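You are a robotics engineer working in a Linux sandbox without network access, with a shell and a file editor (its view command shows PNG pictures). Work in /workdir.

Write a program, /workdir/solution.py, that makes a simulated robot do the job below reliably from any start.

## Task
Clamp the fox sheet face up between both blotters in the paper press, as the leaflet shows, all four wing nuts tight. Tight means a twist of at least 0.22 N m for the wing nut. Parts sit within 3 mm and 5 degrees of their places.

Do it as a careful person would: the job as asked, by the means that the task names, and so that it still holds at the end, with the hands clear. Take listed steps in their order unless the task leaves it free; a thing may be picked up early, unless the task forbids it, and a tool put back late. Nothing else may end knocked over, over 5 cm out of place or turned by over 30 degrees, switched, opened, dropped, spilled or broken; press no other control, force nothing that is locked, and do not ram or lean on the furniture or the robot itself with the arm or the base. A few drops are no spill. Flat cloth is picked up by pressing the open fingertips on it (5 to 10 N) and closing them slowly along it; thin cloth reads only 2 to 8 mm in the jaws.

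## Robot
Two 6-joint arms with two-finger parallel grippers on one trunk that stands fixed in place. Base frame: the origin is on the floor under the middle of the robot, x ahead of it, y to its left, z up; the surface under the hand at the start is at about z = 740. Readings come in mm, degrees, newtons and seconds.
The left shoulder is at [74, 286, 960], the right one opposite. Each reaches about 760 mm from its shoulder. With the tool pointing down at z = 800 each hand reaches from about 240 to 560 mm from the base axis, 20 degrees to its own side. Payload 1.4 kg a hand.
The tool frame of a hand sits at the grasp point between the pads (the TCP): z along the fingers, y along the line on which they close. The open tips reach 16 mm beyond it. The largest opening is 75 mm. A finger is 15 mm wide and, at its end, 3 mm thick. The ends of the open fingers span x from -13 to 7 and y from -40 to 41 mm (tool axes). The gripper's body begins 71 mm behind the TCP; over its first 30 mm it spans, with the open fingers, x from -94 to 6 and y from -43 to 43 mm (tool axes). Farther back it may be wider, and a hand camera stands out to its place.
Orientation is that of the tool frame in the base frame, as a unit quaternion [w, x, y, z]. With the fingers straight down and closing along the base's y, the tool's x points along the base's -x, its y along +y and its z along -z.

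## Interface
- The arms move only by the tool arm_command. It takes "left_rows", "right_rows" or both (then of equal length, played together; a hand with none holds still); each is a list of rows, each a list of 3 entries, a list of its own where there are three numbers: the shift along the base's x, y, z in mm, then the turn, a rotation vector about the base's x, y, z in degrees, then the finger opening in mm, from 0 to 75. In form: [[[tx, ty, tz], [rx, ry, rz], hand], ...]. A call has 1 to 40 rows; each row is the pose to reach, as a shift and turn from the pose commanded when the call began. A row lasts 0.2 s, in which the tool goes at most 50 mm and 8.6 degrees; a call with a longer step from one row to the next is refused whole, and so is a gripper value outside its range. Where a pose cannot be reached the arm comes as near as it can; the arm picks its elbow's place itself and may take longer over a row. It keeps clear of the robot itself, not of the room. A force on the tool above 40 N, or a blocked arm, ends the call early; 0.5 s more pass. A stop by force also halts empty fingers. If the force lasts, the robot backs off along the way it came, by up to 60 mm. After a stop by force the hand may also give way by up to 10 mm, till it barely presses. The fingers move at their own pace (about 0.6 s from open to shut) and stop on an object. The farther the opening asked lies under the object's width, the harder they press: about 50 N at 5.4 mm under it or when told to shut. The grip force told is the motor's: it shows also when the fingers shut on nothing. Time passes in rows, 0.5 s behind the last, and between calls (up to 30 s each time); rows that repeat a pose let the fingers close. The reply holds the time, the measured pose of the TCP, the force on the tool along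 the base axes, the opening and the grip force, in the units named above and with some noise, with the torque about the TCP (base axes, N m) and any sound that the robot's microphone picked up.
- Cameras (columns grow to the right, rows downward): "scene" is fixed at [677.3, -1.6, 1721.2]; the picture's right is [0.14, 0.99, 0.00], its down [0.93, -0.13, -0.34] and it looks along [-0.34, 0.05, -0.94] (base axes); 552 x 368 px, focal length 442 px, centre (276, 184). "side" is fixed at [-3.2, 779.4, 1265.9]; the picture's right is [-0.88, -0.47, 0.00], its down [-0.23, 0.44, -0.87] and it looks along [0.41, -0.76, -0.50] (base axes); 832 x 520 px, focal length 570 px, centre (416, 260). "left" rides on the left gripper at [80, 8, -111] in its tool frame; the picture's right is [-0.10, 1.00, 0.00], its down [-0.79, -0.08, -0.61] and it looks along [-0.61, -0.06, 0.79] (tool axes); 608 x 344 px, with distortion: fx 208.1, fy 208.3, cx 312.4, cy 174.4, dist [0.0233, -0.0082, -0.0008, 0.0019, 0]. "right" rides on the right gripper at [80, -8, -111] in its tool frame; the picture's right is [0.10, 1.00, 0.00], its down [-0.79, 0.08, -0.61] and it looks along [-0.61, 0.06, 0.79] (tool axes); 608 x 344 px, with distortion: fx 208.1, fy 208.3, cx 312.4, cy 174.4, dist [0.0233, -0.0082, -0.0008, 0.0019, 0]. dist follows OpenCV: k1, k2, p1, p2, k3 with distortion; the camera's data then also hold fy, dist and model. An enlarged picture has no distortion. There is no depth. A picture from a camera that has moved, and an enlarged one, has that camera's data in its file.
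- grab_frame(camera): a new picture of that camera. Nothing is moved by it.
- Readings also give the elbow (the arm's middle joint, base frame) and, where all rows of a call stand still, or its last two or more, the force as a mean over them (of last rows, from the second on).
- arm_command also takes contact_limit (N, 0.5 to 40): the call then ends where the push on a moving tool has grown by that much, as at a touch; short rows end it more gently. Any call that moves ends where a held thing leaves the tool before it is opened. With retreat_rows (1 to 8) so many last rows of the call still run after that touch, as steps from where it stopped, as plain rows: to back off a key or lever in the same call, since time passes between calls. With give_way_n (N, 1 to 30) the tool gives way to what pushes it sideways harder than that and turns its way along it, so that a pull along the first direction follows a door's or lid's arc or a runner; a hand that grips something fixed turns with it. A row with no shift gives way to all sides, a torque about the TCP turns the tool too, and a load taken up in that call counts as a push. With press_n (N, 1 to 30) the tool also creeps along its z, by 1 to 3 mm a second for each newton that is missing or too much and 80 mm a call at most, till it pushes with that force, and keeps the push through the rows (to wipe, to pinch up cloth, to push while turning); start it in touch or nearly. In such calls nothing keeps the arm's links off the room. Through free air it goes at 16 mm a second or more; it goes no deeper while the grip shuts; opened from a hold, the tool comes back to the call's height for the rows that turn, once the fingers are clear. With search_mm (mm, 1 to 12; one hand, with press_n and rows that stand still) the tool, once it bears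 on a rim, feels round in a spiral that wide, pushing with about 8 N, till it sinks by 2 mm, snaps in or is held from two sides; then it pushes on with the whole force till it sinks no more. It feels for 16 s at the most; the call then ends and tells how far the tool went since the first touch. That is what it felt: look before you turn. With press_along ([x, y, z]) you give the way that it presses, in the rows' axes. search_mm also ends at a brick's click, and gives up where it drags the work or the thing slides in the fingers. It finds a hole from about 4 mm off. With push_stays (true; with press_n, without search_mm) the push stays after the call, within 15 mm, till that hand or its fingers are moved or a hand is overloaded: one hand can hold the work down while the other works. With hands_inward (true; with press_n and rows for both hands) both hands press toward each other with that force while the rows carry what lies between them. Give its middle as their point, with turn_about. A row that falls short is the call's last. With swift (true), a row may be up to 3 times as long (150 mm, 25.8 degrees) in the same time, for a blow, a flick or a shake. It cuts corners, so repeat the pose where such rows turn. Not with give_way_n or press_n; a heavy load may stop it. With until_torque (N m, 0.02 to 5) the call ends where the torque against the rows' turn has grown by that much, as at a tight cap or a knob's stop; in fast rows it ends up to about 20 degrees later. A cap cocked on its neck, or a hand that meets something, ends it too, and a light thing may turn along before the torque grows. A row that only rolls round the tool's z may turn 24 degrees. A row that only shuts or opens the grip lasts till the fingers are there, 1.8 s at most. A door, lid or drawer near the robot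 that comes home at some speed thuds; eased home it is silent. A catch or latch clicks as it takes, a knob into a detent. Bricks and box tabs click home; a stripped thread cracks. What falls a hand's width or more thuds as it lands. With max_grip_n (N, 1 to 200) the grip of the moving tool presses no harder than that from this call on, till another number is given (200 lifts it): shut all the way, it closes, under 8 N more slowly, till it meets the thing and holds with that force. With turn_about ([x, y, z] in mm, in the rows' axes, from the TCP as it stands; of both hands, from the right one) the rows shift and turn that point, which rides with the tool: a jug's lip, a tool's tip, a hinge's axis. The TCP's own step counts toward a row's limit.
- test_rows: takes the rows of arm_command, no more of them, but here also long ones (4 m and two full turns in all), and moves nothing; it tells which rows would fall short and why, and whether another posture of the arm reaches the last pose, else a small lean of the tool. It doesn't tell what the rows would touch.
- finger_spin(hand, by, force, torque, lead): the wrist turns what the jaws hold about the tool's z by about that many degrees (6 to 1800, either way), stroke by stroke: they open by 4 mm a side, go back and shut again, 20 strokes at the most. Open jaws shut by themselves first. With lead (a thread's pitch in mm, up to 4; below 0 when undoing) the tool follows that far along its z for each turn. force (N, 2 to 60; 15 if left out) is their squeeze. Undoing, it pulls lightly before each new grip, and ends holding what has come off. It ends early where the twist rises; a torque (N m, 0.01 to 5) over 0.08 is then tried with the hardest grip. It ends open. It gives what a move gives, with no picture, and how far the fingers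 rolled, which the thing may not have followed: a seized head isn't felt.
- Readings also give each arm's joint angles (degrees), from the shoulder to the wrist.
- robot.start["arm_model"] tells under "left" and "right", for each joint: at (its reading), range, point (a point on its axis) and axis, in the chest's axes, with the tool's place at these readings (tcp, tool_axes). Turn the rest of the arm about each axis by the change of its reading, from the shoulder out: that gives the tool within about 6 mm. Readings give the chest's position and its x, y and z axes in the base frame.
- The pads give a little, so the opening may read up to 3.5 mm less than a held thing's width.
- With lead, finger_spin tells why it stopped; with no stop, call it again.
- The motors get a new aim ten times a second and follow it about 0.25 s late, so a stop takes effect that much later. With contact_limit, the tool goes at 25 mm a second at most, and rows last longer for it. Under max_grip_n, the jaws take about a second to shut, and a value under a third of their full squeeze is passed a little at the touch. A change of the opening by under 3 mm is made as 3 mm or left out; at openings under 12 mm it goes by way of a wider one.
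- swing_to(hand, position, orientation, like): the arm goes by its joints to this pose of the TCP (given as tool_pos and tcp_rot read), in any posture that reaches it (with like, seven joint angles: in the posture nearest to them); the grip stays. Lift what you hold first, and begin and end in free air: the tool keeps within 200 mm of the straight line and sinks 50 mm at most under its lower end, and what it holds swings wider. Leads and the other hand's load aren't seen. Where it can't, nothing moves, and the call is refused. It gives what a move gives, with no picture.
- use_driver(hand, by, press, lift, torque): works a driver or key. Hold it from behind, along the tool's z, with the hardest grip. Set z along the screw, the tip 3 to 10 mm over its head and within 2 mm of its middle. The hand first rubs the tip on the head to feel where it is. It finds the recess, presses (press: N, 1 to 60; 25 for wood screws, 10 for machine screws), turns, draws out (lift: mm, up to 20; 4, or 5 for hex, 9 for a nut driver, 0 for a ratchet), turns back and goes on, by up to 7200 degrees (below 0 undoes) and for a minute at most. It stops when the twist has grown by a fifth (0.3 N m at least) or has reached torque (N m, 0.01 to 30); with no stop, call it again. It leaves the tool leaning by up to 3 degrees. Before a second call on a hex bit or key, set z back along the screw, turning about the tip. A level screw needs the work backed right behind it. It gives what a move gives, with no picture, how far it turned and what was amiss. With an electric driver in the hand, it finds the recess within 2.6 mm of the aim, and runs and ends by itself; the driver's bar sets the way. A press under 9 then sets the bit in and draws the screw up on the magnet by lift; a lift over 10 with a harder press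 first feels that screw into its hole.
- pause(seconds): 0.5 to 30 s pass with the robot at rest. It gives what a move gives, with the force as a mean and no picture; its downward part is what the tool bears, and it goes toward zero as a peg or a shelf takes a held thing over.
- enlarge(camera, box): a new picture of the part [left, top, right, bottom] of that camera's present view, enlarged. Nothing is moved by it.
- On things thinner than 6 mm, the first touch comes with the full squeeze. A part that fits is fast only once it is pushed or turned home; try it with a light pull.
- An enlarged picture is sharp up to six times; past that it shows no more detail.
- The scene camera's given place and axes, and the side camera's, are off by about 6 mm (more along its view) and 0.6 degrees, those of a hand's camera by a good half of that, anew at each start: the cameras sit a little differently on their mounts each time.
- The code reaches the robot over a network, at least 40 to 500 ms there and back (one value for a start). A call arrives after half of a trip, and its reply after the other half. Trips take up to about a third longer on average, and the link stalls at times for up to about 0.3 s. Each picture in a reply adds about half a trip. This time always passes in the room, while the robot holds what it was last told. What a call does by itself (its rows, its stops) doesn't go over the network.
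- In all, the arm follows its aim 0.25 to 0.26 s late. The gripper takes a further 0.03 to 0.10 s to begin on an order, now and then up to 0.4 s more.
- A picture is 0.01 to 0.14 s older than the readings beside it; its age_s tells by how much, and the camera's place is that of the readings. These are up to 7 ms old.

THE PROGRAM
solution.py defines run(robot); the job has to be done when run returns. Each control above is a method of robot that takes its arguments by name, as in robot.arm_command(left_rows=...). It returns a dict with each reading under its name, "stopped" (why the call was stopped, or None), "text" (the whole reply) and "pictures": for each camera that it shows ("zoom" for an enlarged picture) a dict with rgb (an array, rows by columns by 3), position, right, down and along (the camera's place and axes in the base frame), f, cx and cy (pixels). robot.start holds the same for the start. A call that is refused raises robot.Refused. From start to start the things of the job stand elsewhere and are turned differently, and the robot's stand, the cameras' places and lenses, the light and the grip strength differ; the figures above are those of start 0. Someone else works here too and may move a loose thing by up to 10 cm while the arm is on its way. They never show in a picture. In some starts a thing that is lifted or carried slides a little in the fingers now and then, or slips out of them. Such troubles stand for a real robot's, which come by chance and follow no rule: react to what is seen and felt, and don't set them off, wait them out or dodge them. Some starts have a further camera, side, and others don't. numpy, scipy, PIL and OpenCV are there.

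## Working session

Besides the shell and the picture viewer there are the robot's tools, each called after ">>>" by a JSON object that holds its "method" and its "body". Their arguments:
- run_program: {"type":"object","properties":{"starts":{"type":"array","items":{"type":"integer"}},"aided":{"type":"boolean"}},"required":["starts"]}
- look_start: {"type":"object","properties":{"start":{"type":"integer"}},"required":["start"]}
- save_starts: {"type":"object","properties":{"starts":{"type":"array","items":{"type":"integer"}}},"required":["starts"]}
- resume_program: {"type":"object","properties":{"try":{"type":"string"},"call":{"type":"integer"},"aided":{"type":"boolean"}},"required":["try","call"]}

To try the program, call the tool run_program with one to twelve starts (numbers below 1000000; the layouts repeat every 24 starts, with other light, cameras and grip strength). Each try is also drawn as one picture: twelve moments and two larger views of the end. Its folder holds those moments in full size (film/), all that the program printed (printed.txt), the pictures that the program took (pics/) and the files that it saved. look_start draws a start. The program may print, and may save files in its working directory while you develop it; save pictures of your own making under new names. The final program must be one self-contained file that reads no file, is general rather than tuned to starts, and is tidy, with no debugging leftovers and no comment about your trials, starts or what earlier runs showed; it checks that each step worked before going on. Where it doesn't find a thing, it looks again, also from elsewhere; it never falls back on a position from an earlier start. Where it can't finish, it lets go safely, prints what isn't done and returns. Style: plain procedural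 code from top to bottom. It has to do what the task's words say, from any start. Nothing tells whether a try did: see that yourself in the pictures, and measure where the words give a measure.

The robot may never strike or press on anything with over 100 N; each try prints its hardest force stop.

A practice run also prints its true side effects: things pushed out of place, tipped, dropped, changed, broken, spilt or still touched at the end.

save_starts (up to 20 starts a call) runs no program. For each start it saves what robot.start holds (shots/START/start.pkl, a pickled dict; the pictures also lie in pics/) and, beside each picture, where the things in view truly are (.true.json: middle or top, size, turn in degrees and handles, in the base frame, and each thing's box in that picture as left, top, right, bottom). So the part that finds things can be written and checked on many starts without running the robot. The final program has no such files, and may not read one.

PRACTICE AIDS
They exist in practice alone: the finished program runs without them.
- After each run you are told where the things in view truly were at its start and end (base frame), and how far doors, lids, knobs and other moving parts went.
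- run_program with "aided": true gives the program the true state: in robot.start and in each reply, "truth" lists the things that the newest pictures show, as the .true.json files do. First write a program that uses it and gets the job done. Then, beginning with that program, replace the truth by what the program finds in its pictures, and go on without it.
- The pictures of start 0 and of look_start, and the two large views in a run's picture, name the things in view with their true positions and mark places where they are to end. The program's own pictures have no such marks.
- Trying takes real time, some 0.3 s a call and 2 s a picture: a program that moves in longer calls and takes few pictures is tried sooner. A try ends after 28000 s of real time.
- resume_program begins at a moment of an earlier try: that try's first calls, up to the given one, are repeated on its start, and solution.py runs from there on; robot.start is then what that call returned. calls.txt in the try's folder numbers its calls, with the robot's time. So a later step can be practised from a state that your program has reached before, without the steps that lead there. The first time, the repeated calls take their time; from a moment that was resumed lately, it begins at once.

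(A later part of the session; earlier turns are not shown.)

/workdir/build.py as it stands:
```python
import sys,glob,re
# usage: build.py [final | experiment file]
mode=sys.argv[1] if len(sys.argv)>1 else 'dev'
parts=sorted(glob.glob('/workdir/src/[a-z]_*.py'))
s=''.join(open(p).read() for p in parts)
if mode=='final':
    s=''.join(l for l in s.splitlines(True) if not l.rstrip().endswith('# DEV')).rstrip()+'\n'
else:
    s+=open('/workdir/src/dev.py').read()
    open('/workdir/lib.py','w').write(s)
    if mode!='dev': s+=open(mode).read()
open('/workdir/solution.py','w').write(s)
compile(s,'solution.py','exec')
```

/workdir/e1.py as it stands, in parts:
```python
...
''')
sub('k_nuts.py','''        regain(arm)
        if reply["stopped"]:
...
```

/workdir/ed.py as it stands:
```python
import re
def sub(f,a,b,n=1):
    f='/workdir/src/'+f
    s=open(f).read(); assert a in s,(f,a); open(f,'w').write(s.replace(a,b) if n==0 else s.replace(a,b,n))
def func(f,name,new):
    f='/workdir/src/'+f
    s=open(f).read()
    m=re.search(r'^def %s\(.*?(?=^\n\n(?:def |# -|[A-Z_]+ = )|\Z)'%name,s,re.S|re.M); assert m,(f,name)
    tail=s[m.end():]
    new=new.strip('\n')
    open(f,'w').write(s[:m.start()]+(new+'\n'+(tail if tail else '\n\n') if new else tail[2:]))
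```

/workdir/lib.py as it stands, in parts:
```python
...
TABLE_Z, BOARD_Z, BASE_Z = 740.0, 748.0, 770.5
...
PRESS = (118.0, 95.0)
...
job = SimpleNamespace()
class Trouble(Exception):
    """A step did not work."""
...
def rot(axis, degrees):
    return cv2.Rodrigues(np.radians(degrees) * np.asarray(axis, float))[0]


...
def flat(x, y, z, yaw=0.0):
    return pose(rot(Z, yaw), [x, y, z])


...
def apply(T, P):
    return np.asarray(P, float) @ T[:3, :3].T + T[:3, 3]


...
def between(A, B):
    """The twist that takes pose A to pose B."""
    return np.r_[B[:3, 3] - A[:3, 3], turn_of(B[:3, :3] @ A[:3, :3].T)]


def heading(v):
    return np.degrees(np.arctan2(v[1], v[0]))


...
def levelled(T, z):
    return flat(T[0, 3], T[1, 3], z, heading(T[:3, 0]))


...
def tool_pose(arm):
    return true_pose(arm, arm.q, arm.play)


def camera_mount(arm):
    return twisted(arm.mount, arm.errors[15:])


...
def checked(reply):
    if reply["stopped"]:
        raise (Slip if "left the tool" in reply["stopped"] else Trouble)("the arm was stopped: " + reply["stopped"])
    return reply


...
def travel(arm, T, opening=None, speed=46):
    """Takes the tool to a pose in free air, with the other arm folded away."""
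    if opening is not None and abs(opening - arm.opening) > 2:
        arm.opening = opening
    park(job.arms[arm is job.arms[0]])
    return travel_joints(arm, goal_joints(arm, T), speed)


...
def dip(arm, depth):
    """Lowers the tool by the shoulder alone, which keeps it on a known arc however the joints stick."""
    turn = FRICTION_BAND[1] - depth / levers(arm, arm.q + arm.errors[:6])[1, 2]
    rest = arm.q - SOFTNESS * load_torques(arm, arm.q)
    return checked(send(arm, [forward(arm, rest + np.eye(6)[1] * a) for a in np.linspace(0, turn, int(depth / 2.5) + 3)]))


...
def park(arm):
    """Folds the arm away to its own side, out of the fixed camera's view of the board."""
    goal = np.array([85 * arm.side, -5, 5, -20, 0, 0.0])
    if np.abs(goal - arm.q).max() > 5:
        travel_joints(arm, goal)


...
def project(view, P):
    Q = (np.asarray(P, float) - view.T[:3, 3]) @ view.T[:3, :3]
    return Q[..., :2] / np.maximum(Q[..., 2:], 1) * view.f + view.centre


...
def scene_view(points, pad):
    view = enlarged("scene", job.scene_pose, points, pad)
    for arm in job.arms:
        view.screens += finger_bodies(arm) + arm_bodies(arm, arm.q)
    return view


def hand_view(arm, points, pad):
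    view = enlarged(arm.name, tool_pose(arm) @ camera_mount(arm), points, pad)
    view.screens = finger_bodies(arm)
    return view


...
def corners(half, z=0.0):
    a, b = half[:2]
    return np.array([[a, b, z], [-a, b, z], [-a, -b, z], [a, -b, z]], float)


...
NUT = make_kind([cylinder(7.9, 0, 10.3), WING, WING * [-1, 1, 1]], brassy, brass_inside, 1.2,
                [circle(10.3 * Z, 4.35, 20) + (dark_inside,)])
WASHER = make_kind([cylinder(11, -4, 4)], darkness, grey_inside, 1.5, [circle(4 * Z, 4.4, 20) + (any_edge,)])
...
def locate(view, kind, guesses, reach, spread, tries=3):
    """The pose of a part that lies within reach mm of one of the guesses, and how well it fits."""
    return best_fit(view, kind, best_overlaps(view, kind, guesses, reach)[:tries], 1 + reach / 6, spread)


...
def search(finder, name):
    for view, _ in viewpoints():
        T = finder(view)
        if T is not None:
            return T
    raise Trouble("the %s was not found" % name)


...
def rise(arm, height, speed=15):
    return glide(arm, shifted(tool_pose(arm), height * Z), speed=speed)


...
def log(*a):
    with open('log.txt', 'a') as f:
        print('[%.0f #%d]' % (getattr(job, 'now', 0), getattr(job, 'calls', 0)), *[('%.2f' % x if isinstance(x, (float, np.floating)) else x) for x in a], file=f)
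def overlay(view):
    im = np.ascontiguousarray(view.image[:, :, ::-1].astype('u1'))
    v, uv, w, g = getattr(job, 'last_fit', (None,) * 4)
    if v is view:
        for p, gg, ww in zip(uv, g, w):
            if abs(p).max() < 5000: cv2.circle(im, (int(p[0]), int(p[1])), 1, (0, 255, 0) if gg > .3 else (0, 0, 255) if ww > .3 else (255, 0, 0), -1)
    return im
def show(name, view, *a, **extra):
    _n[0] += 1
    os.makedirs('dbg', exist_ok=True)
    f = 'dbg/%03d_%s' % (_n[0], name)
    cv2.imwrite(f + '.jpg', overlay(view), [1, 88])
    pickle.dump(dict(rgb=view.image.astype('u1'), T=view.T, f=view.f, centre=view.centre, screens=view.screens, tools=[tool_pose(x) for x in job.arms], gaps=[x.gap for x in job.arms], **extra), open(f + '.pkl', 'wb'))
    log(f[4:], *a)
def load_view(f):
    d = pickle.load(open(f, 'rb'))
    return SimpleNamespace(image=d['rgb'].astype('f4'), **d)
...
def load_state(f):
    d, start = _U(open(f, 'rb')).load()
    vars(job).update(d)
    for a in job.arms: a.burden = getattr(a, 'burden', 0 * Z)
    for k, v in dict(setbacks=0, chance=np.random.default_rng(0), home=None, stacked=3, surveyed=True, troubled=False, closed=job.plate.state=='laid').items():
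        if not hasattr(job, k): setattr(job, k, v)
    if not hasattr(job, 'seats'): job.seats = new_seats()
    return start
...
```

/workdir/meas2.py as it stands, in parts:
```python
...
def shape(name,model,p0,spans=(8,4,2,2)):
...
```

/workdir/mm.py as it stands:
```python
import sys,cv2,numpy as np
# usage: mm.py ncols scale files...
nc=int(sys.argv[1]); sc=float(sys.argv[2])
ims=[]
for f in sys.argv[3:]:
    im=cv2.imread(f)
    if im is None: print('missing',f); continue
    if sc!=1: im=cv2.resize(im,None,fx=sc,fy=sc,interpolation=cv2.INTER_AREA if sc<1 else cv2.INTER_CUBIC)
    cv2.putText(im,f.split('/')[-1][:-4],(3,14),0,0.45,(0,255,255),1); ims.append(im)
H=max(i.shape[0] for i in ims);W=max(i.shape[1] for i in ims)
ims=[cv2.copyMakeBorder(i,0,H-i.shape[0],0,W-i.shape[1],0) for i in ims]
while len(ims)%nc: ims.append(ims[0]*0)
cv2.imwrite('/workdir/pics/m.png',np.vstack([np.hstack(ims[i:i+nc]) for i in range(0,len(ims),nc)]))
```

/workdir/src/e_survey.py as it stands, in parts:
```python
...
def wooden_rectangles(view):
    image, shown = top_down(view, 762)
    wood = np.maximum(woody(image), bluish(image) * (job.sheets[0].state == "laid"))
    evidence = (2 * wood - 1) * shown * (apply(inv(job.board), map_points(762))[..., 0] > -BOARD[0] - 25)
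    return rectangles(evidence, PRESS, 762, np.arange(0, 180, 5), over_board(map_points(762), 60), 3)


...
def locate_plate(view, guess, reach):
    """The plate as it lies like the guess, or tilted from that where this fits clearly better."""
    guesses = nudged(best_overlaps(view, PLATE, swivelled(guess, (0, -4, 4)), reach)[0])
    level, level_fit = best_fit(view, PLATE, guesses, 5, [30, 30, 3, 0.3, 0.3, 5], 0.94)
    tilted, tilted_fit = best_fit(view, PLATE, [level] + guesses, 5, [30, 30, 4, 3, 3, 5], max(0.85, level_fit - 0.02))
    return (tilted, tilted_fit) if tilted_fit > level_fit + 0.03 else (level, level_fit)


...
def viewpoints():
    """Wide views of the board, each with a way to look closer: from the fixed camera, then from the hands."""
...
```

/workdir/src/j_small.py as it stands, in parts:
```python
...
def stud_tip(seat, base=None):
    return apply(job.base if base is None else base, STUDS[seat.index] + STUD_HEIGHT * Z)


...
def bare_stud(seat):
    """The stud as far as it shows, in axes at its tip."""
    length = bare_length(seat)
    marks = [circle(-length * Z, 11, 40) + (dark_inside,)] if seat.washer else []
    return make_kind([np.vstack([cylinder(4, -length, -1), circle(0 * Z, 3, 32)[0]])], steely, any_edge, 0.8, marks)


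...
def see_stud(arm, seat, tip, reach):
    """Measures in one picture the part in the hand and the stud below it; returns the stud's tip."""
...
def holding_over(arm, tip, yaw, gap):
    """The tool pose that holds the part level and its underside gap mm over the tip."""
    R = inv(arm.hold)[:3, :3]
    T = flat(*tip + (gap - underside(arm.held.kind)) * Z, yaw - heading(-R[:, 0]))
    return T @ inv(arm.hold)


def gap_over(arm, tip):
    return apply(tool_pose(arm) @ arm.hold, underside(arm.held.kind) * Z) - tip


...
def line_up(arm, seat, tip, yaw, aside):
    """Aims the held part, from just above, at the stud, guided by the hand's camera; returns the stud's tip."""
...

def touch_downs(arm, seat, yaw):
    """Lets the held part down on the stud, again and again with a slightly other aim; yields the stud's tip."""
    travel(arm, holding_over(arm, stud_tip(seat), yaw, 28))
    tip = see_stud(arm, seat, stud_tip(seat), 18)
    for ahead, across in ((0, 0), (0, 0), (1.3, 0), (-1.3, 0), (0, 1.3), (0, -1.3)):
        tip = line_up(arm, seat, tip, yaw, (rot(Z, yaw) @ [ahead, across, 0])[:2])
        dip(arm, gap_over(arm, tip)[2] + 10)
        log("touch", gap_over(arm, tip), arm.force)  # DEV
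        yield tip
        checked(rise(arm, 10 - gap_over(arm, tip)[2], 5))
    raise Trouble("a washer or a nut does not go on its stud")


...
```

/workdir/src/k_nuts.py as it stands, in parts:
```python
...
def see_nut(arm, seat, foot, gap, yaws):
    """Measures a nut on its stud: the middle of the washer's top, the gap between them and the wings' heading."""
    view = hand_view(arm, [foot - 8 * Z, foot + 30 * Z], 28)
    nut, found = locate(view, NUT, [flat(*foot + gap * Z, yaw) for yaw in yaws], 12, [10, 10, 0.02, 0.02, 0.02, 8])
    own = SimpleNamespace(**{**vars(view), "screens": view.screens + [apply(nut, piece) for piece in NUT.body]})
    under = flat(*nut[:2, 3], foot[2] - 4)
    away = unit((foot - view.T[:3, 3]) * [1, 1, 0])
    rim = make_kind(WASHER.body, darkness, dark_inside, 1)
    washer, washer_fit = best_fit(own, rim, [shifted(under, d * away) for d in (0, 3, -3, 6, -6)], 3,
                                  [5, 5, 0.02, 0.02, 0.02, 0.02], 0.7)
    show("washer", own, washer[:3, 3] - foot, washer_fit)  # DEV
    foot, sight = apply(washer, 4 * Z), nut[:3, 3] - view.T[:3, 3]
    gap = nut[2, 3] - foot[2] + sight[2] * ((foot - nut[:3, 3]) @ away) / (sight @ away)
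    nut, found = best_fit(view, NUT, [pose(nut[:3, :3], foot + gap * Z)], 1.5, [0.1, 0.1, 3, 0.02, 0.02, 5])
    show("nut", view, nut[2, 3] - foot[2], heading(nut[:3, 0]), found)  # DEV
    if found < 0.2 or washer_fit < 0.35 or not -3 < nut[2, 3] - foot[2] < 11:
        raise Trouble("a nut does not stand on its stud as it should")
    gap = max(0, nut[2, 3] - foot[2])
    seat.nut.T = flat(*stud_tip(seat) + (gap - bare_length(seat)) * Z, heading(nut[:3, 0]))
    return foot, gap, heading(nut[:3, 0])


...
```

```bash
cd /workdir && cat > /tmp/e2.py <<'EOF'
import sys; sys.path.insert(0,'/workdir')
from ed import *
func('j_small.py','find_stud','''
def find_stud(view, seat, tip, reach):
    """The stud's tip, near the expected one; a wide search begins at several places, as the table is grey too."""
    kind, spread = bare_stud(seat), [reach, reach, 0.4, 0.01, 0.01, 0.01]
    T, found = locate(view, kind, [flat(*tip)], reach, spread)
    if found < 0.8 and reach > 5:
        guesses = [flat(*tip + np.multiply(d, 0.7 * reach)) for d in itertools.product((0, -1, 1), (0, -1, 1), [0])]
        T, found = max((T, found), locate(view, kind, guesses, 0.4 * reach, spread, 9), key=lambda result: result[1])
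    show("stud", view, T[:3, 3] - tip, found, guess=tip)  # DEV
    if found < 0.4:
        raise Trouble("a stud is not where it was seen")
    return T[:3, 3]
''')
EOF
python3 /tmp/e2.py && python3 build.py && cat > t50.py <<'EOF'
from off import *
import sys,re,time
lib.show=lambda n,v,*a,**k:(print('  new',*a),cv2.imwrite('pics/o_st%s.jpg'%cur,overlay(v)))
run='runs/060_start91'
L=open(run+'/log.txt').read().split('\n')
for i,l in enumerate(L):
    if 'a stud is not where' in l:
        cur=re.search(r'(\d+)_stud',L[i-1])[1]; st=L[i+1].split()[-1]
        load_state(f'{run}/state_{st}.pkl')
        v=load_view(f'{run}/dbg/{cur}_stud.pkl')
        seat=min(job.seats,key=lambda s:np.linalg.norm(project(v,stud_tip(s))-np.array(v.image.shape[1::-1])/2))
        print(L[i-1],seat.index,bool(seat.washer))
        t0=time.time()
        try: find_stud(v,seat,stud_tip(seat),18)
        except Trouble as e: print(e)
        print('  %.1fs'%(time.time()-t0))
EOF
python3 t50.py; python3 mm.py 3 0.8 pics/o_st*.jpg
```

```text
[1008 #749] 235_stud [-24.09 -11.32  -0.01] 0.34 1 True
  new [ 2.52 -0.55  0.08] 0.7340425252914429
  0.2s
[1342 #951] 284_stud [-20.55 -10.17   0.01] 0.23 1 True
  new [  2.16 -11.16   0.02] 0.7750334143638611
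  0.2s
[1430 #1027] 310_stud [-20.52  -9.3   -0.  ] 0.24 1 True
  new [  2.47 -10.85   0.  ] 0.7459617853164673
  0.2s
[1654 #1227] 388_stud [-21.35 -11.37   0.01] 0.25 1 True
  new [  1.83 -10.77   0.06] 0.738872230052948
  0.2s
[1730 #1300] 414_stud [ -2.39 -25.44   0.02] 0.17 1 True
  new [ -2.39 -25.44   0.02] 0.16773419082164764
a stud is not where it was seen
  0.3s
[1782 #1358] 437_stud [ -2.82 -27.06  -0.01] 0.23 1 True
  new [ -2.82 -27.06  -0.01] 0.23003756999969482
a stud is not where it was seen
  0.3s
```

View /workdir/pics/m.png

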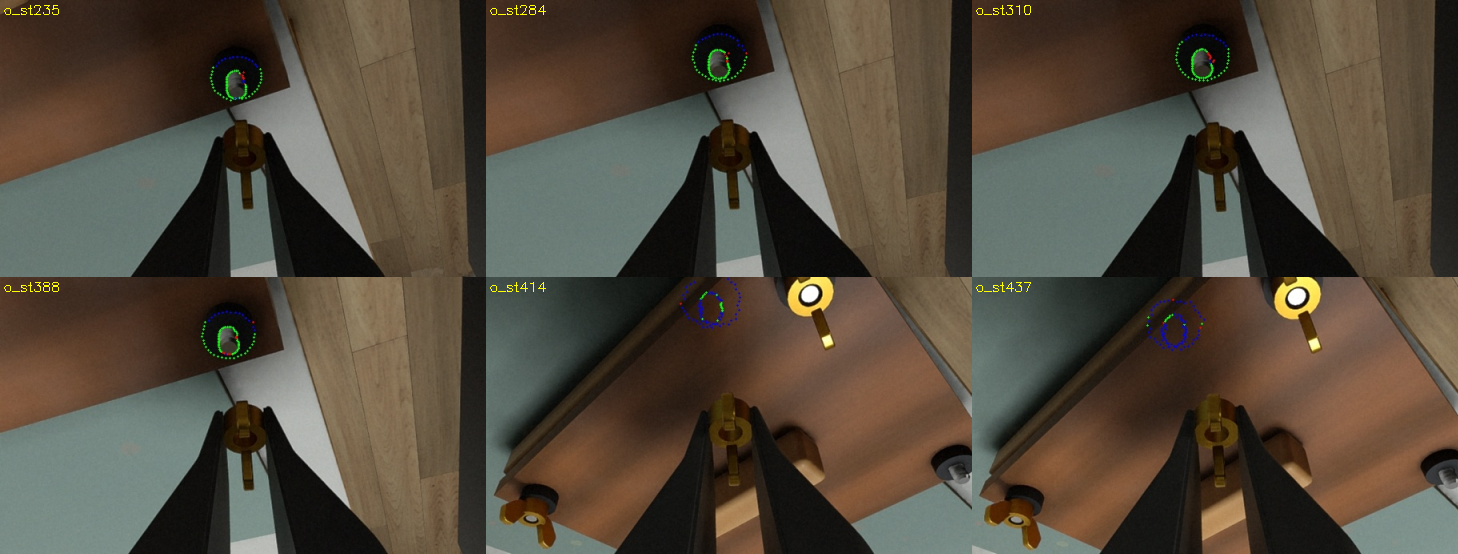

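```bash
cd /workdir && grep -n "_plate\|snapshot" runs/060_start91/log.txt | cut -c1-110 | head -70; cat src/i_plate.py | sed -n 1,60p
```

```text
5:[9 #11] 003_plate [526. 286. 762.] 0.99
50:[75 #65] snapshot cal
65:[112 #92] snapshot laid0
132:[197 #173] snapshot laid1
180:[272 #240] snapshot laid2
233:[322 #296] snapshot sheets
237:[329 #299] 104_plate [-0.95 -0.99 -3.51 -0.11 -0.01 -0.18] 1.00
241:[340 #306] 106_plate [ 1.37 -3.96 -0.    0.   -0.   -0.38] 0.78
244:[345 #313] 108_plate [ 1.93 -2.75 -0.01  0.   -0.   -0.35] 0.81
247:[348 #318] 109_plate [-0.37  0.4   0.    0.   -0.    0.12] 0.86
250:[352 #323] 110_plate [ 0.31 -0.56 -0.01  0.   -0.   -0.06] 0.80
252:[352 #324] 111_plate [-0.12  0.02  0.03  0.   -0.   -0.02] 0.78
264:[381 #340] snapshot plate
265:[381 #342] 113_plate [466.  46. 762.] 0.82
387:[514 #467] 165_plate [466.  46. 762.] 0.75
408:[547 #498] 179_plate [466.  46. 762.] 0.75
449:[604 #549] snapshot washers
510:[795 #640] snapshot down1
558:[958 #712] snapshot down2
581:[1008 #749] snapshot trouble749
586:[1029 #767] 237_plate [380. 120. 762.] 0.36
587:[1029 #768] 238_plate [232. 146. 762.] 0.43
588:[1029 #769] 239_plate [ 428. -232.  762.] 0.43
589:[1029 #771] 240_plate [380. 120. 762.] 0.35
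590:[1029 #772] 241_plate [232. 146. 762.] 0.42
591:[1029 #773] 242_plate [ 430. -232.  762.] 0.44
593:[1039 #777] 243_plate [386. 122. 762.] 0.34
594:[1039 #778] 244_plate [254. 194. 762.] 0.25
595:[1039 #779] 245_plate [224. 486. 762.] 0.15
598:[1050 #785] 246_plate [392. 140. 762.] 0.41
599:[1050 #786] 247_plate [ 530. -230.  762.] 0.12
600:[1050 #787] 248_plate [258.  72. 762.] 0.14
603:[1063 #793] 249_plate [384. 138. 762.] 0.36
604:[1063 #794] 250_plate [236. 166. 762.] 0.43
605:[1063 #795] 251_plate [388. 490. 762.] 0.05
608:[1075 #801] 252_plate [354. 108. 762.] 0.64
674:[1273 #903] snapshot down3
706:[1342 #951] snapshot trouble951
711:[1364 #969] 286_plate [380. 118. 762.] 0.35
712:[1364 #970] 287_plate [232. 146. 762.] 0.41
713:[1364 #971] 288_plate [ 548. -230.  762.] 0.35
714:[1364 #973] 289_plate [380. 118. 762.] 0.35
715:[1364 #974] 290_plate [232. 146. 762.] 0.43
716:[1364 #975] 291_plate [ 548. -230.  762.] 0.35
718:[1373 #979] 292_plate [384. 122. 762.] 0.38
719:[1373 #980] 293_plate [252. 194. 762.] 0.30
720:[1373 #981] 294_plate [224. 480. 762.] 0.13
723:[1384 #987] 295_plate [392. 132. 762.] 0.43
724:[1384 #988] 296_plate [ 528. -232.  762.] 0.05
725:[1384 #989] 297_plate [ 274. -416.  762.] 0.11
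728:[1397 #995] 298_plate [384. 138. 762.] 0.35
729:[1397 #996] 299_plate [236. 168. 762.] 0.42
730:[1397 #997] 300_plate [334. 282. 762.] 0.16
733:[1408 #1003] 301_plate [354. 108. 762.] 0.65
750:[1430 #1027] snapshot trouble1027
755:[1452 #1045] 312_plate [380. 118. 762.] 0.35
756:[1452 #1046] 313_plate [232. 146. 762.] 0.43
757:[1452 #1047] 314_plate [ 548. -230.  762.] 0.35
758:[1452 #1049] 315_plate [380. 118. 762.] 0.35
759:[1452 #1050] 316_plate [232. 146. 762.] 0.44
760:[1452 #1051] 317_plate [ 550. -230.  762.] 0.21
762:[1462 #1055] 318_plate [384. 122. 762.] 0.60
772:[1471 #1065] snapshot trouble1065
774:[1486 #1076] 325_plate [380. 118. 762.] 0.35
775:[1486 #1077] 326_plate [232. 146. 762.] 0.41
776:[1486 #1078] 327_plate [ 556. -230.  762.] 0.25
777:[1486 #1080] 328_plate [380. 118. 762.] 0.35
778:[1486 #1081] 329_plate [232. 146. 762.] 0.43
779:[1486 #1082] 330_plate [ 548. -230.  762.] 0.35
781:[1495 #1086] 331_plate [384. 122. 762.] 0.58
# ---------------------------------------------------------------- plate

HANDLE_OPENING, PLATE_WEIGHT = 50, 3.6


def plate_place():
    return job.base @ flat(0, 0, stack_height(3))


def handle_grips():
    """Tool poses in the plate's axes that hold the handle over the middle, each with its lean."""
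    grips = []
    for yaw, lean in itertools.product((0, 180), range(-20, 51, 5)):
        R = pointing_down(yaw, lean)
        T = pose(R, 27 * Z - R @ [-2, 0, 5])
        grips.append((shifted(T, max(0, PLATE_THICK + 4 - apply(T, TIP_CORNERS)[:, 2].min()) * Z), lean))
    return grips


def plan_plate():
    """The arm and the grip with which the plate can be both taken and laid."""
    options = []
    for arm, (grip, lean), yaw in itertools.product(job.arms, handle_grips(), (0, 180)):
        place = plate_place() @ flat(0, 0, 0, yaw)
        ends = [job.plate.T @ grip, place @ grip]
        room = room_along(arm, ends + [shifted(T, 75 * Z) for T in ends])
        if room > 1 and all(posture_ok(arm, T, HANDLE_OPENING, 1, ["handle", "plate"]) for T in ends):
            options.append((min(room, 18) - abs(lean) / 4 + whim(), arm, grip))
    if not options:
        raise Trouble("no hand can bring the plate to the press")
    log("plate room", max(o[0] for o in options))  # DEV
    return max(options, key=lambda o: o[0])[1:]


def take_handle(arm, grip):
    travel(arm, shifted(job.plate.T @ grip, 45 * Z), HANDLE_OPENING)
    view = hand_view(arm, apply(job.plate.T, corners(PRESS)), 30)
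    seen, found = locate_plate(view, job.plate.T, 20)
    show("plate", view, between(job.plate.T, seen), found)  # DEV
    if found < 0.45:
        raise Trouble("the plate is not where it was seen")
    job.plate.T = seen
    settle(arm, shifted(seen @ grip, 45 * Z), 3)
    checked(glide(arm, seen @ grip, speed=10))
    settle(arm, seen @ grip, 1.5)
    take_hold(arm, job.plate, 2 * HANDLE[1])


def see_plate_in_hand(arm):
    """Measures with the hand's camera how the plate hangs in the fingers."""
    expected = tool_pose(arm) @ arm.hold
    view = hand_view(arm, apply(expected, corners(PRESS)), 20)
    guesses = [turned(expected, tool_pose(arm)[:3, 3], expected[:3, 1], a) for a in (0, 3, -3, 7, -7)]
    T, found = best_fit(view, PLATE, guesses, 4, [3, 3, 3, 3, 3, 1])
    show("inhand", view, between(expected, T), found)  # DEV
    if found < 0.45:
        raise Trouble("the plate is not in the hand as it was")
    carry(arm, inv(tool_pose(arm)) @ T)
```

```bash
cd /workdir && cat > /tmp/e3.py <<'EOF'
import sys; sys.path.insert(0,'/workdir')
from ed import *
func('e_survey.py','find_plate','''
def find_plate(view):
    """The plate on the board or, once it is laid, on the press; it is first sought where it was last."""
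    laid, best = job.plate.state == "laid", (None, 0.55)
    guesses = [T @ flat(0, 0, 0, turn) for T in wooden_rectangles(view) for turn in (0, 90)]
    for T in guesses if job.plate.T is None else [job.plate.T] + guesses:
        if best[1] < 0.7 and (laid or np.linalg.norm((T - job.base)[:2, 3]) > 120):
            close = scene_view(apply(T, corners(PRESS)), 35)
            plate, found = locate_plate(close, levelled(T, job.plate.T[2, 3] if laid else BOARD_Z), 30)
            show("plate", close, T[:3, 3], found)  # DEV
            best = (plate, found) if found > best[1] else best
    return best[0]
''')
func('e_survey.py','search','''
def search(finder, name):
    """Finds a large thing roughly in one of the wide views, and exactly with the fixed camera."""
    for view, _ in viewpoints():
        for arm in job.arms:
            park(arm)
        T = finder(view)
        if T is not None:
            return T
    raise Trouble("the %s was not found" % name)
''')
EOF
python3 /tmp/e3.py && python3 build.py && cat > t51.py <<'EOF'
from off import *
run='runs/060_start91'
load_state(run+'/state_trouble749.pkl')
v=load_view(run+'/dbg/237_plate.pkl')
T,f=locate_plate(v,job.plate.T,30);print(job.plate.T[:3,3],heading(job.plate.T[:3,0]),between(job.plate.T,T),f)
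cv2.imwrite('pics/o1.jpg',overlay(v))
EOF
python3 t51.py; grep -h "_plate \[[ 0-9.-]* 762" runs/060_*/log.txt | awk '{print $NF}' | sort -n | awk '{a[NR]=$1} END{for(i=1;i<=NR;i+=4)printf "%s ",a[i]}';  python3 mm.py 2 1 pics/o1.jpg runs/060_start91/dbg/237_plate.jpg
```

```text
[355.29 129.61 775.1 ] 177.7711126849771 [-0.64  1.3   0.32 -0.35 -0.36 -0.49] 0.7627491354942322
0.05 0.12 0.13 0.16 0.21 0.25 0.27 0.30 0.35 0.35 0.35 0.35 0.35 0.35 0.35 0.36 0.38 0.38 0.39 0.40 0.41 0.41 0.42 0.42 0.43 0.43 0.44 0.55 0.58 0.64 0.69 0.75 0.76 0.77 0.77 0.78 0.78 0.78 0.79 0.80 0.80 0.81 0.82 0.82 0.84 0.86 0.91 0.97 1.00 
```

View /workdir/pics/m.png

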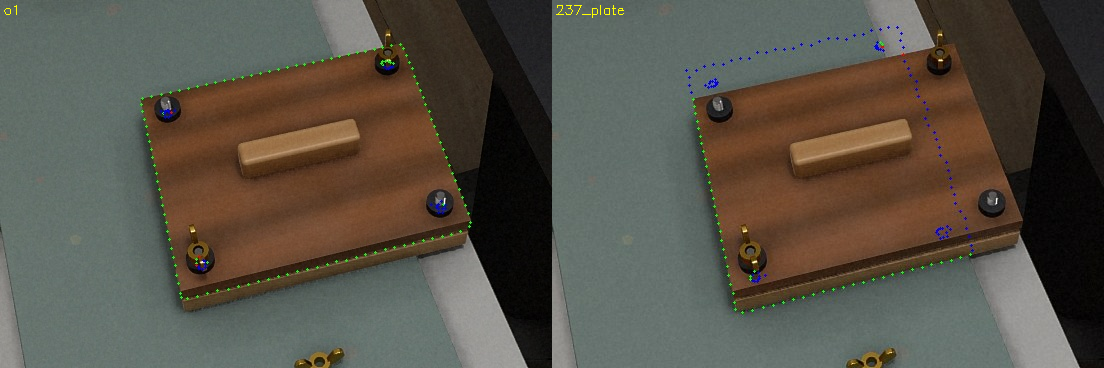

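```bash
cd /workdir && python3 t46.py 060 059 | cut -c1-170 | tail -32
```

```text
060_start84 [533 W left 11 0 dz -0.6 [-3.03, -2.42, -6.19] 
060_start84 [702 W left 22 3 dz -1.5 [-2.09, -1.63, -7.28] 
060_start85 [537 W left 22 0 dz -1.3 [-2.45, -2.41, -2.18, -2.0, -1.91, -2.1] 'a washer or a nut does not go o
060_start85 [665 W left 22 0 dz -2.3 [-2.93, -2.64, -2.09, -1.54, -1.59, -1.38] 'a washer or a nut does not go o
060_start85 [796 W left 22 0 dz -1.4 [-2.33, -2.09, -1.98, -2.02, -1.68, -1.2] 'a washer or a nut does not go o
060_start85 [906 W left 22 0 dz -2.3 [-2.74, -2.43, -1.76, -2.02, -1.32, -1.15] 'a washer or a nut does not go o
060_start85 [1023 W left 22 0 dz -1.9 [-2.63, -1.98, -1.93, -1.99, -1.71, -1.33] 'a washer or a nut does not go o
060_start85 [1150 W left 22 0 dz -2.3 [-2.74, -1.96, -1.92, -1.88, -0.92, -0.95] 'a washer or a nut does not go o
060_start86 [638 W left 11 0 dz 0.5 [-2.97, -6.82] 
060_start87 [714 N right 11 2 dz -0.2 [-0.5, -0.39, -0.29, -0.67] 
060_start89 [508 W left 11 0 dz 0.5 [-1.7, -9.19] 
060_start90 [436 W left 11 1 dz -0.7 [-0.25, 0.21, -7.89] 
060_start90 [479 W left 22 0 dz -1.8 [-2.59, -2.4, -2.09, -1.78, -5.53] 
060_start91 [442 W left 22 0 dz -1.8 [-2.5, -1.82, -7.58] 
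060_start94 [383 W left 0 0 dz 0.2 [-2.1, -10.49] 
060_start94 [455 W left 11 3 dz 0.0 [-1.67, -1.83, -5.49] 
W [ 0 39  3  5  0  1  6] [-9.69  -9.298 -8.795 -8.06  -7.305 -5.164 -2.87 ]
N [ 0 46  0  0  1] [-4.73   -4.37   -3.5075 -3.06   -2.0375 -1.075   0.73  ]
```

```bash
cd /workdir && awk '/WASHER /{c++} c>=1' runs/060_start85/log.txt | grep -E "WASHER|_stud|touch|lined|_hold|TROUBLE" | cut -c1-130 | head -70
```

```text
[408 #323] WASHER left [468.88 224.79 752.11] 80 11 2 -43.41
[433 #336] 112_hold [ 2.3  -0.11 13.84] 0.90 [ 1.67 -0.22 14.87] 0.89 0.00 0.89
[433 #336] 113_stud [ 0.87 -1.76  0.08] 0.92
[438 #341] 114_hold [ 2.34 -0.12 13.84] 0.93 [ 2.12 -0.15 14.2 ] 0.93 0.52 0.93
[438 #341] 115_stud [-0.03 -0.12  0.13] 0.81
[438 #341] lined [ 0.53 -0.04] 7.16
[441 #342] touch [ 0.16  0.26 -8.85] [-0.1 -0.3 -0.3]
[445 #346] WASHER left [300.32  50.06 752.05] 200 11 1 -23.55
[466 #361] 119_hold [ 1.03 -0.05 13.85] 0.93 [ 0.38 -0.18 14.89] 0.92 -0.59 0.92
[466 #361] 120_stud [ 2.08 -0.31  0.1 ] 0.90
[470 #365] 121_hold [ 1.03 -0.04 13.85] 0.98 [ 0.69 -0.12 14.43] 0.97 0.38 0.96
[470 #365] 122_stud [-0.2  -0.46  0.09] 0.89
[470 #365] lined [0.3  0.17] 6.72
[472 #366] touch [ 0.55  0.18 -8.21] [-0.7  0.   1.3]
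[477 #370] WASHER left [279.53 423.49 752.25] 20 22 0 -14.67
[493 #389] TROUBLE put_washers Trouble('the fingers did not get down beside the part')
[504 #412] WASHER left [278.81 424.12 749.78] 0 22 0 -14.69
[525 #431] TROUBLE put_washers Trouble('the fingers did not get down beside the part')
[537 #454] WASHER left [278.83 424.1  749.85] 60 22 0 -14.69
[561 #470] 156_hold [ 2.82 -0.15 14.14] 0.98 [ 1.9  -0.28 15.75] 1.00 0.69 0.98
[561 #470] 157_stud [-3.1   0.48  0.05] 0.97
[564 #473] 158_hold [ 2.87 -0.18 14.14] 0.99 [ 2.58 -0.22 14.63] 0.99 0.50 0.99
[564 #473] 159_stud [ 0.53 -0.12 -0.23] 0.99
[564 #473] lined [-0.79  0.52] 6.94
[567 #477] 160_hold [ 2.89 -0.14 14.14] 0.97 [ 2.58 -0.18 14.65] 0.97 0.51 0.97
[567 #477] 161_stud [-0.17  0.18 -0.24] 0.98
[567 #477] lined [0.59 0.05] 6.12
[570 #478] touch [ 0.26  0.08 -2.45] [-2.   0.9  3.9]
[579 #487] 162_hold [ 2.89 -0.16 14.14] 0.99 [ 2.71 -0.18 14.45] 0.99 0.27 0.99
[579 #487] 163_stud [ 0.68  0.3  -0.17] 0.95
[579 #487] lined [-0.7  -0.23] 5.57
[581 #490] 164_hold [ 2.89 -0.15 14.14] 0.99 [ 2.72 -0.18 14.44] 0.99 0.09 0.99
[581 #490] 165_stud [-0.06  0.08 -0.16] 0.97
[581 #490] lined [-0.47 -0.32] 5.41
[584 #491] touch [-1.34 -0.37 -2.41] [-1.5  0.1  2.9]
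[596 #503] 166_hold [ 2.9  -0.15 14.14] 0.95 [ 2.9  -0.15 14.15] 0.95 -0.17 0.95
[596 #503] 167_stud [ 0.14 -0.41 -0.14] 0.95
[596 #503] lined [0.05 0.26] 4.26
[598 #505] 168_hold [ 2.87 -0.15 14.14] 0.98 [ 2.88 -0.15 14.14] 0.98 0.07 0.98
[598 #505] 169_stud [-0.23  0.18 -0.13] 1.00
[598 #505] lined [ 1.66 -0.19] 3.82
[600 #506] touch [ 0.89 -0.1  -2.18] [-1.4  1.9  2.1]
[607 #512] 170_hold [ 2.89 -0.14 14.14] 0.95 [ 2.99 -0.13 13.97] 0.95 -0.23 0.95
[607 #512] 171_stud [ 0.4  -0.12 -0.07] 0.96
[607 #512] lined [-1.63  0.62] 4.20
[609 #513] touch [-2.    0.66 -2.  ] [-2.3  1.   2.8]
[622 #525] 172_hold [ 2.84 -0.13 14.14] 0.96 [ 3.19 -0.1  13.54] 0.96 -0.76 0.96
[622 #525] 173_stud [-0.04  0.08 -0.13] 0.93
[622 #525] lined [-0.69  1.63] 3.55
[626 #530] 174_hold [ 2.85 -0.12 14.14] 0.95 [ 3.24 -0.08 13.48] 0.95 -0.59 0.95
[626 #530] 175_stud [ 0.02 -0.26 -0.  ] 0.96
[626 #530] lined [0.07 1.39] 3.72
[629 #531] touch [-0.2   1.46 -1.91] [-0.6  0.9  3.4]
[637 #539] 176_hold [ 2.88 -0.13 14.14] 0.99 [ 3.29 -0.1  13.38] 0.99 -0.99 0.99
[637 #539] 177_stud [-0.12 -0.2  -0.07] 0.99
[637 #539] lined [ 0.22 -0.84] 4.94
[640 #540] touch [-0.65 -0.62 -2.1 ] [-2.2  0.   2.7]
[643 #542] TROUBLE put_washers Trouble('a washer or a nut does not go on its stud')
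[665 #573] WASHER left [375.7  289.67 752.2 ] 80 22 0 -34.69
[689 #587] 194_hold [ 5.37 -0.11 14.16] 0.98 [ 5.36 -0.12 14.19] 0.98 0.70 0.98
[689 #587] 195_stud [-2.7   0.66  0.08] 0.91
[696 #594] 196_hold [ 5.44 -0.11 14.16] 0.84 [ 5.68 -0.07 13.72] 0.85 1.02 0.85
[696 #594] 197_stud [-0.94  1.   -0.33] 0.84
[696 #594] lined [ 0.96 -0.68] 6.00
[697 #596] 198_hold [ 5.45 -0.11 14.16] 0.88 [ 5.58 -0.09 13.94] 0.88 1.00 0.87
[697 #596] 199_stud [ 1.11 -0.73 -0.24] 0.95
[697 #596] lined [-0.83  0.38] 5.69
[705 #605] 200_hold [ 5.46 -0.09 14.16] 0.97 [ 5.77 -0.05 13.6 ] 0.97 0.86 0.95
[705 #605] 201_stud [-0.01  0.29 -0.26] 0.89
[705 #605] lined [-0.04 -0.12] 2.60
```

```bash
cd /workdir && cat > /tmp/e4.py <<'EOF'
import sys; sys.path.insert(0,'/workdir')
from ed import *
func('j_small.py','touch_downs','''
def felt_tip(arm, tip):
    """The stud's tip at the height at which the held washer rests on it, on the camera's line of sight."""
    sight = tip - (tool_pose(arm) @ camera_mount(arm))[:3, 3]
    return tip + sight / sight[2] * np.clip(gap_over(arm, tip)[2] + 0.7, -2.5, 2.5)


def touch_downs(arm, seat, yaw):
    """Lets the held part down on the stud, again and again with a slightly other aim; yields the stud's tip."""
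    travel(arm, holding_over(arm, stud_tip(seat), yaw, 28))
    tip = see_stud(arm, seat, stud_tip(seat), 18)
    for ahead, across in ((0, 0), (0, 0), (0, 0), (1.3, 0), (-1.3, 0), (0, 1.3), (0, -1.3)):
        tip = line_up(arm, seat, tip, yaw, (rot(Z, yaw) @ [ahead, across, 0])[:2])
        dip(arm, gap_over(arm, tip)[2] + 10)
        log("touch", gap_over(arm, tip), arm.force)  # DEV
        felt = felt_tip(arm, tip) if arm.held.kind is WASHER else tip
        yield tip
        checked(rise(arm, 10 - gap_over(arm, felt)[2], 5))
        tip = felt
    raise Trouble("a washer or a nut does not go on its stud")
''')
sub('k_nuts.py','''    view = hand_view(arm, [foot - 8 * Z, foot + 30 * Z], 28)
    nut, found = locate(view, NUT, [flat(*foot + gap * Z, yaw) for yaw in yaws], 12, [10, 10, 0.02, 0.02, 0.02, 8])
''','''    guesses, sightings = [flat(*foot + gap * Z, yaw) for yaw in yaws], []
    for reach in (12, 26):
        view = hand_view(arm, [foot - 8 * Z, foot + 30 * Z], reach + 16)
        sightings.append((view,) + locate(view, NUT, guesses, reach, [10, 10, 0.02, 0.02, 0.02, 8]))
        log("sighting", reach, sightings[-1][1][:3, 3] - foot, sightings[-1][2])  # DEV
        if sightings[-1][2] > 0.45:
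            break
    view, nut, _ = max(sightings, key=lambda sighting: sighting[2])
''')
EOF
python3 /tmp/e4.py && python3 build.py; grep -h "_nut " runs/060_*/log.txt | awk '{print $NF}' | sort -n | awk '{a[NR]=$1} END{for(i=1;i<=NR;i+=int(NR/25))printf "%s ",a[i]}'; echo; grep -B3 "does not stand" runs/060_*/log.txt | cut -c1-150; grep -h "_washer " runs/060_*/log.txt | sed 's/.*_washer \[//; s/\].*//' | awk '{print sqrt($1*$1+$2*$2)}' | sort -n | awk '{a[NR]=$1} END{for(i=1;i<=NR;i+=int(NR/25))printf "%.1f ",a[i]; print a[NR]}'
```

```text
0.11 0.38 0.42 0.48 0.51 0.57 0.61 0.64 0.67 0.69 0.72 0.74 0.75 0.77 0.79 0.80 0.81 0.82 0.84 0.85 0.87 0.88 0.89 0.91 0.93 0.95 
runs/060_start90/log.txt-[1698 #1045] regain left False [ 0.12 -0.57 -0.35 -0.07  0.1  -0.02]
runs/060_start90/log.txt-[1700 #1047] 308_washer [-7.92 15.17 -4.  ] 0.40
runs/060_start90/log.txt-[1700 #1047] 309_nut -6.41 96.95 0.21
runs/060_start90/log.txt:[1700 #1047] TROUBLE tighten_nuts Trouble('a nut does not stand on its stud as it should')
--
runs/060_start93/log.txt-[1991 #1179] regain left False [-0.65  0.42 -0.19  0.13  0.15 -0.01]
runs/060_start93/log.txt-[1994 #1181] 330_washer [ 1.9   8.91 -4.  ] 0.39
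runs/060_start93/log.txt-[1994 #1181] 331_nut 3.24 177.19 0.11
runs/060_start93/log.txt:[1994 #1181] TROUBLE tighten_nuts Trouble('a nut does not stand on its stud as it should')
0.1 0.5 0.6 0.7 0.9 1.1 1.2 1.3 1.5 1.7 1.8 2.0 2.1 2.3 2.6 2.8 3.2 3.6 4.0 4.4 4.8 5.2 6.1 6.8 8.6 12.9 17.113
```

```bash
cd /workdir && time python3 t9.py $(seq 0 23) 2>&1 | cut -c1-200 | tail -60
```

```text
0 Lw>2 Lw>1 Rw5~t0 Ln~t90 TOW(-124,100,-3) Lw>0 Rw22>3 Rn>2 Ln>0 Ln>1 Rn5~t0 Ln>3 back left 21s
1 Lw>2 Lw>1 Lw22>0 TOW(-74,70,-3) Lw-1~t1 Lw>3 Ln>0 Ln>2 Ln41~t21 Ln>1 Ln41~t21 Ln>3 back left 8s
2 Lw>2 Lw>1 Lw22>0 TOW(-74,70,-3) Lw>3 Ln>0 Rn41~t21 Ln>2 Ln41~t21 Ln>1 Rn5~t0 Ln>3 back left 9s
3 Lw>2 Lw>1 Lw23~t1 TOW(-116,113,-4) Lw>0 Lw22>3 Ln>0 Ln41~t21 Ln>2 Rn-13~t33 Rn5~t0 Ln>1 Rn5~t0 Ln>3 back left 14s
4 Lw>2 Lw>1 Lw~t1 Lw22>0 Lw41~t0 TOW(-91,74,-1) Lw>3 Ln>0 Ln>2 Rn5~t0 Ln>1 Rn5~t0 Ln>3 back left 15s
5 Lw>2 Lw>1 TOW(-119,91,1) Lw>0 Lw-1~t1 Lw>3 Ln>0 Ln>2 Rn5~t0 Ln>1 Rn5~t0 Ln>3 back left 10s
6 Lw>1 Lw22>2 TOW(-96,169,-17) Lw>0 Lw>3 Rn>2 Rn41~t21 Ln>0 Rn5~t0 Ln>1 Rn5~t0 Ln>3 back left 10s
7 Lw>2 Lw>1 Lw~t5 Lw22>0 TOW(-102,87,-2) Lw-19~t0 Lw>3 Rn>2 Ln>0 Rn29~t90 Rn5~t0 Ln>1 Rn-25~t21 Rn5~t0 Ln>3 back left 14s
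8 Lw>2 Lw>1 TOW(-111,89,-1) Lw>0 Lw>3 Ln41~t21 Ln>0 Ln41~t21 Ln>2 Rn5~t0 Ln>1 Rn5~t0 Ln>3 back left 10s
9 Lw>2 Lw>1 Lw22>0 TOW(-102,87,-2) Lw~t0 Lw>3 Rn>2 Ln>0 Rn5~t0 Ln>1 Rn5~t0 Ln>3 back left 11s
10 Lw22>2 Lw>1 Lw~t0 TOW(-111,89,-1) Lw>0 Lw~t1 Lw>3 Ln>0 Rn5~t0 Ln>2 Rn5~t0 Ln>1 Ln5~t90 Ln>3 back left 14s
11 Lw>2 Lw>1 Lw-1~t16 Lw22>0 Rw17~t12 Rw22>3 TOW(-85,118,-10) Rn>2 Rn>3 Rn5~t0 Ln>0 Rn-13~t33 Rn5~t0 Ln>1 back left 31s
12 Lw>0 Lw>2 Lw>1 Lw22>3 TOW(-40,30,0) Ln>0 Ln>2 Ln>1 Rn41~t21 Ln>3 back left 7s
13 Lw>2 Lw0>1 Lw22>0 TOW(-57,67,-5) Lw-25~t1 Lw>3 Rn>2 Rn41~t21 Ln>0 Ln41~t21 Ln>1 Rn5~t0 Ln>3 back left 10s
14 Lw>1 Lw22>2 Lw5~t0 Lw5~t0 TOW(-96,169,-17) Lw>0 Lw>3 Rn>2 Rn5~t0 Ln>0 Rn41~t21 Rn5~t0 Ln>1 Rn5~t0 Ln>3 back left 18s
15 Lw>2 Lw>1 TOW(-102,122,-8) Lw>0 Lw>3 Rn>2 Ln>0 Rn5~t0 Ln>1 Rn-13~t33 Rn5~t0 Ln>3 back left 10s
16 Lw>2 Lw>1 Lw-1~t9 Lw22>0 TOW(-77,82,-5) Lw-25~t1 Lw>3 Rn>2 Ln>0 Rn5~t0 Ln>1 Rn5~t0 Ln>3 back left 16s
17 Lw>2 Lw>1 Lw22>0 TOW(-102,87,-2) Lw>3 Rn>2 Ln>0 Ln41~t21 Ln>1 Rn-13~t33 Ln>3 back left 10s
18 Lw>2 Lw>1 Lw22>0 Lw~t1 TOW(-91,74,-1) Lw>3 Ln>0 Ln41~t21 Ln>2 Rn5~t0 Ln>1 Rn5~t0 Ln>3 back left 12s
19 Lw>2 Lw>1 Lw22>0 Lw-1~t16 TOW(-77,82,-5) Lw>3 Rn>2 Ln>0 Rn5~t0 Ln>1 Rn~t90 Rn5~t0 Ln>3 back left 16s
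20 Lw>2 Lw>1 Lw22>0 TOW(-103,86,-2) Lw-1~t11 Lw>3 Rn>2 Ln>0 Rn-13~t33 Rn5~t0 Ln>1 Rn-13~t33 Rn5~t0 Ln>3 back left 16s
21 Lw>1 Lw22>2 TOW(-121,174,-14) Lw-25~t0 Lw>0 Lw-1~t1 Lw>3 Rn5~t0 Ln>0 Rn41~t21 Rn5~t0 Ln>2 Rn5~t0 Ln>1 Rn5~t0 Ln>3 back left 12s
22 Lw0>2 Lw>1 Lw>3 TOW(-21,30,-0) Lw-1~t13 Lw>0 Ln>0 Rn>3 Rn-19~t27 Ln>2 Ln5~t90 Ln>1 back left 7s
23 Lw>0 Lw>3 TOW(-91,83,6) Lw>2 Lw>1 Ln>0 Ln>2 Rn5~t0 Ln>1 Ln41~t21 Ln>3 back left 10s
real	5m12.037s
user	5m6.799s
sys	0m0.151s
```

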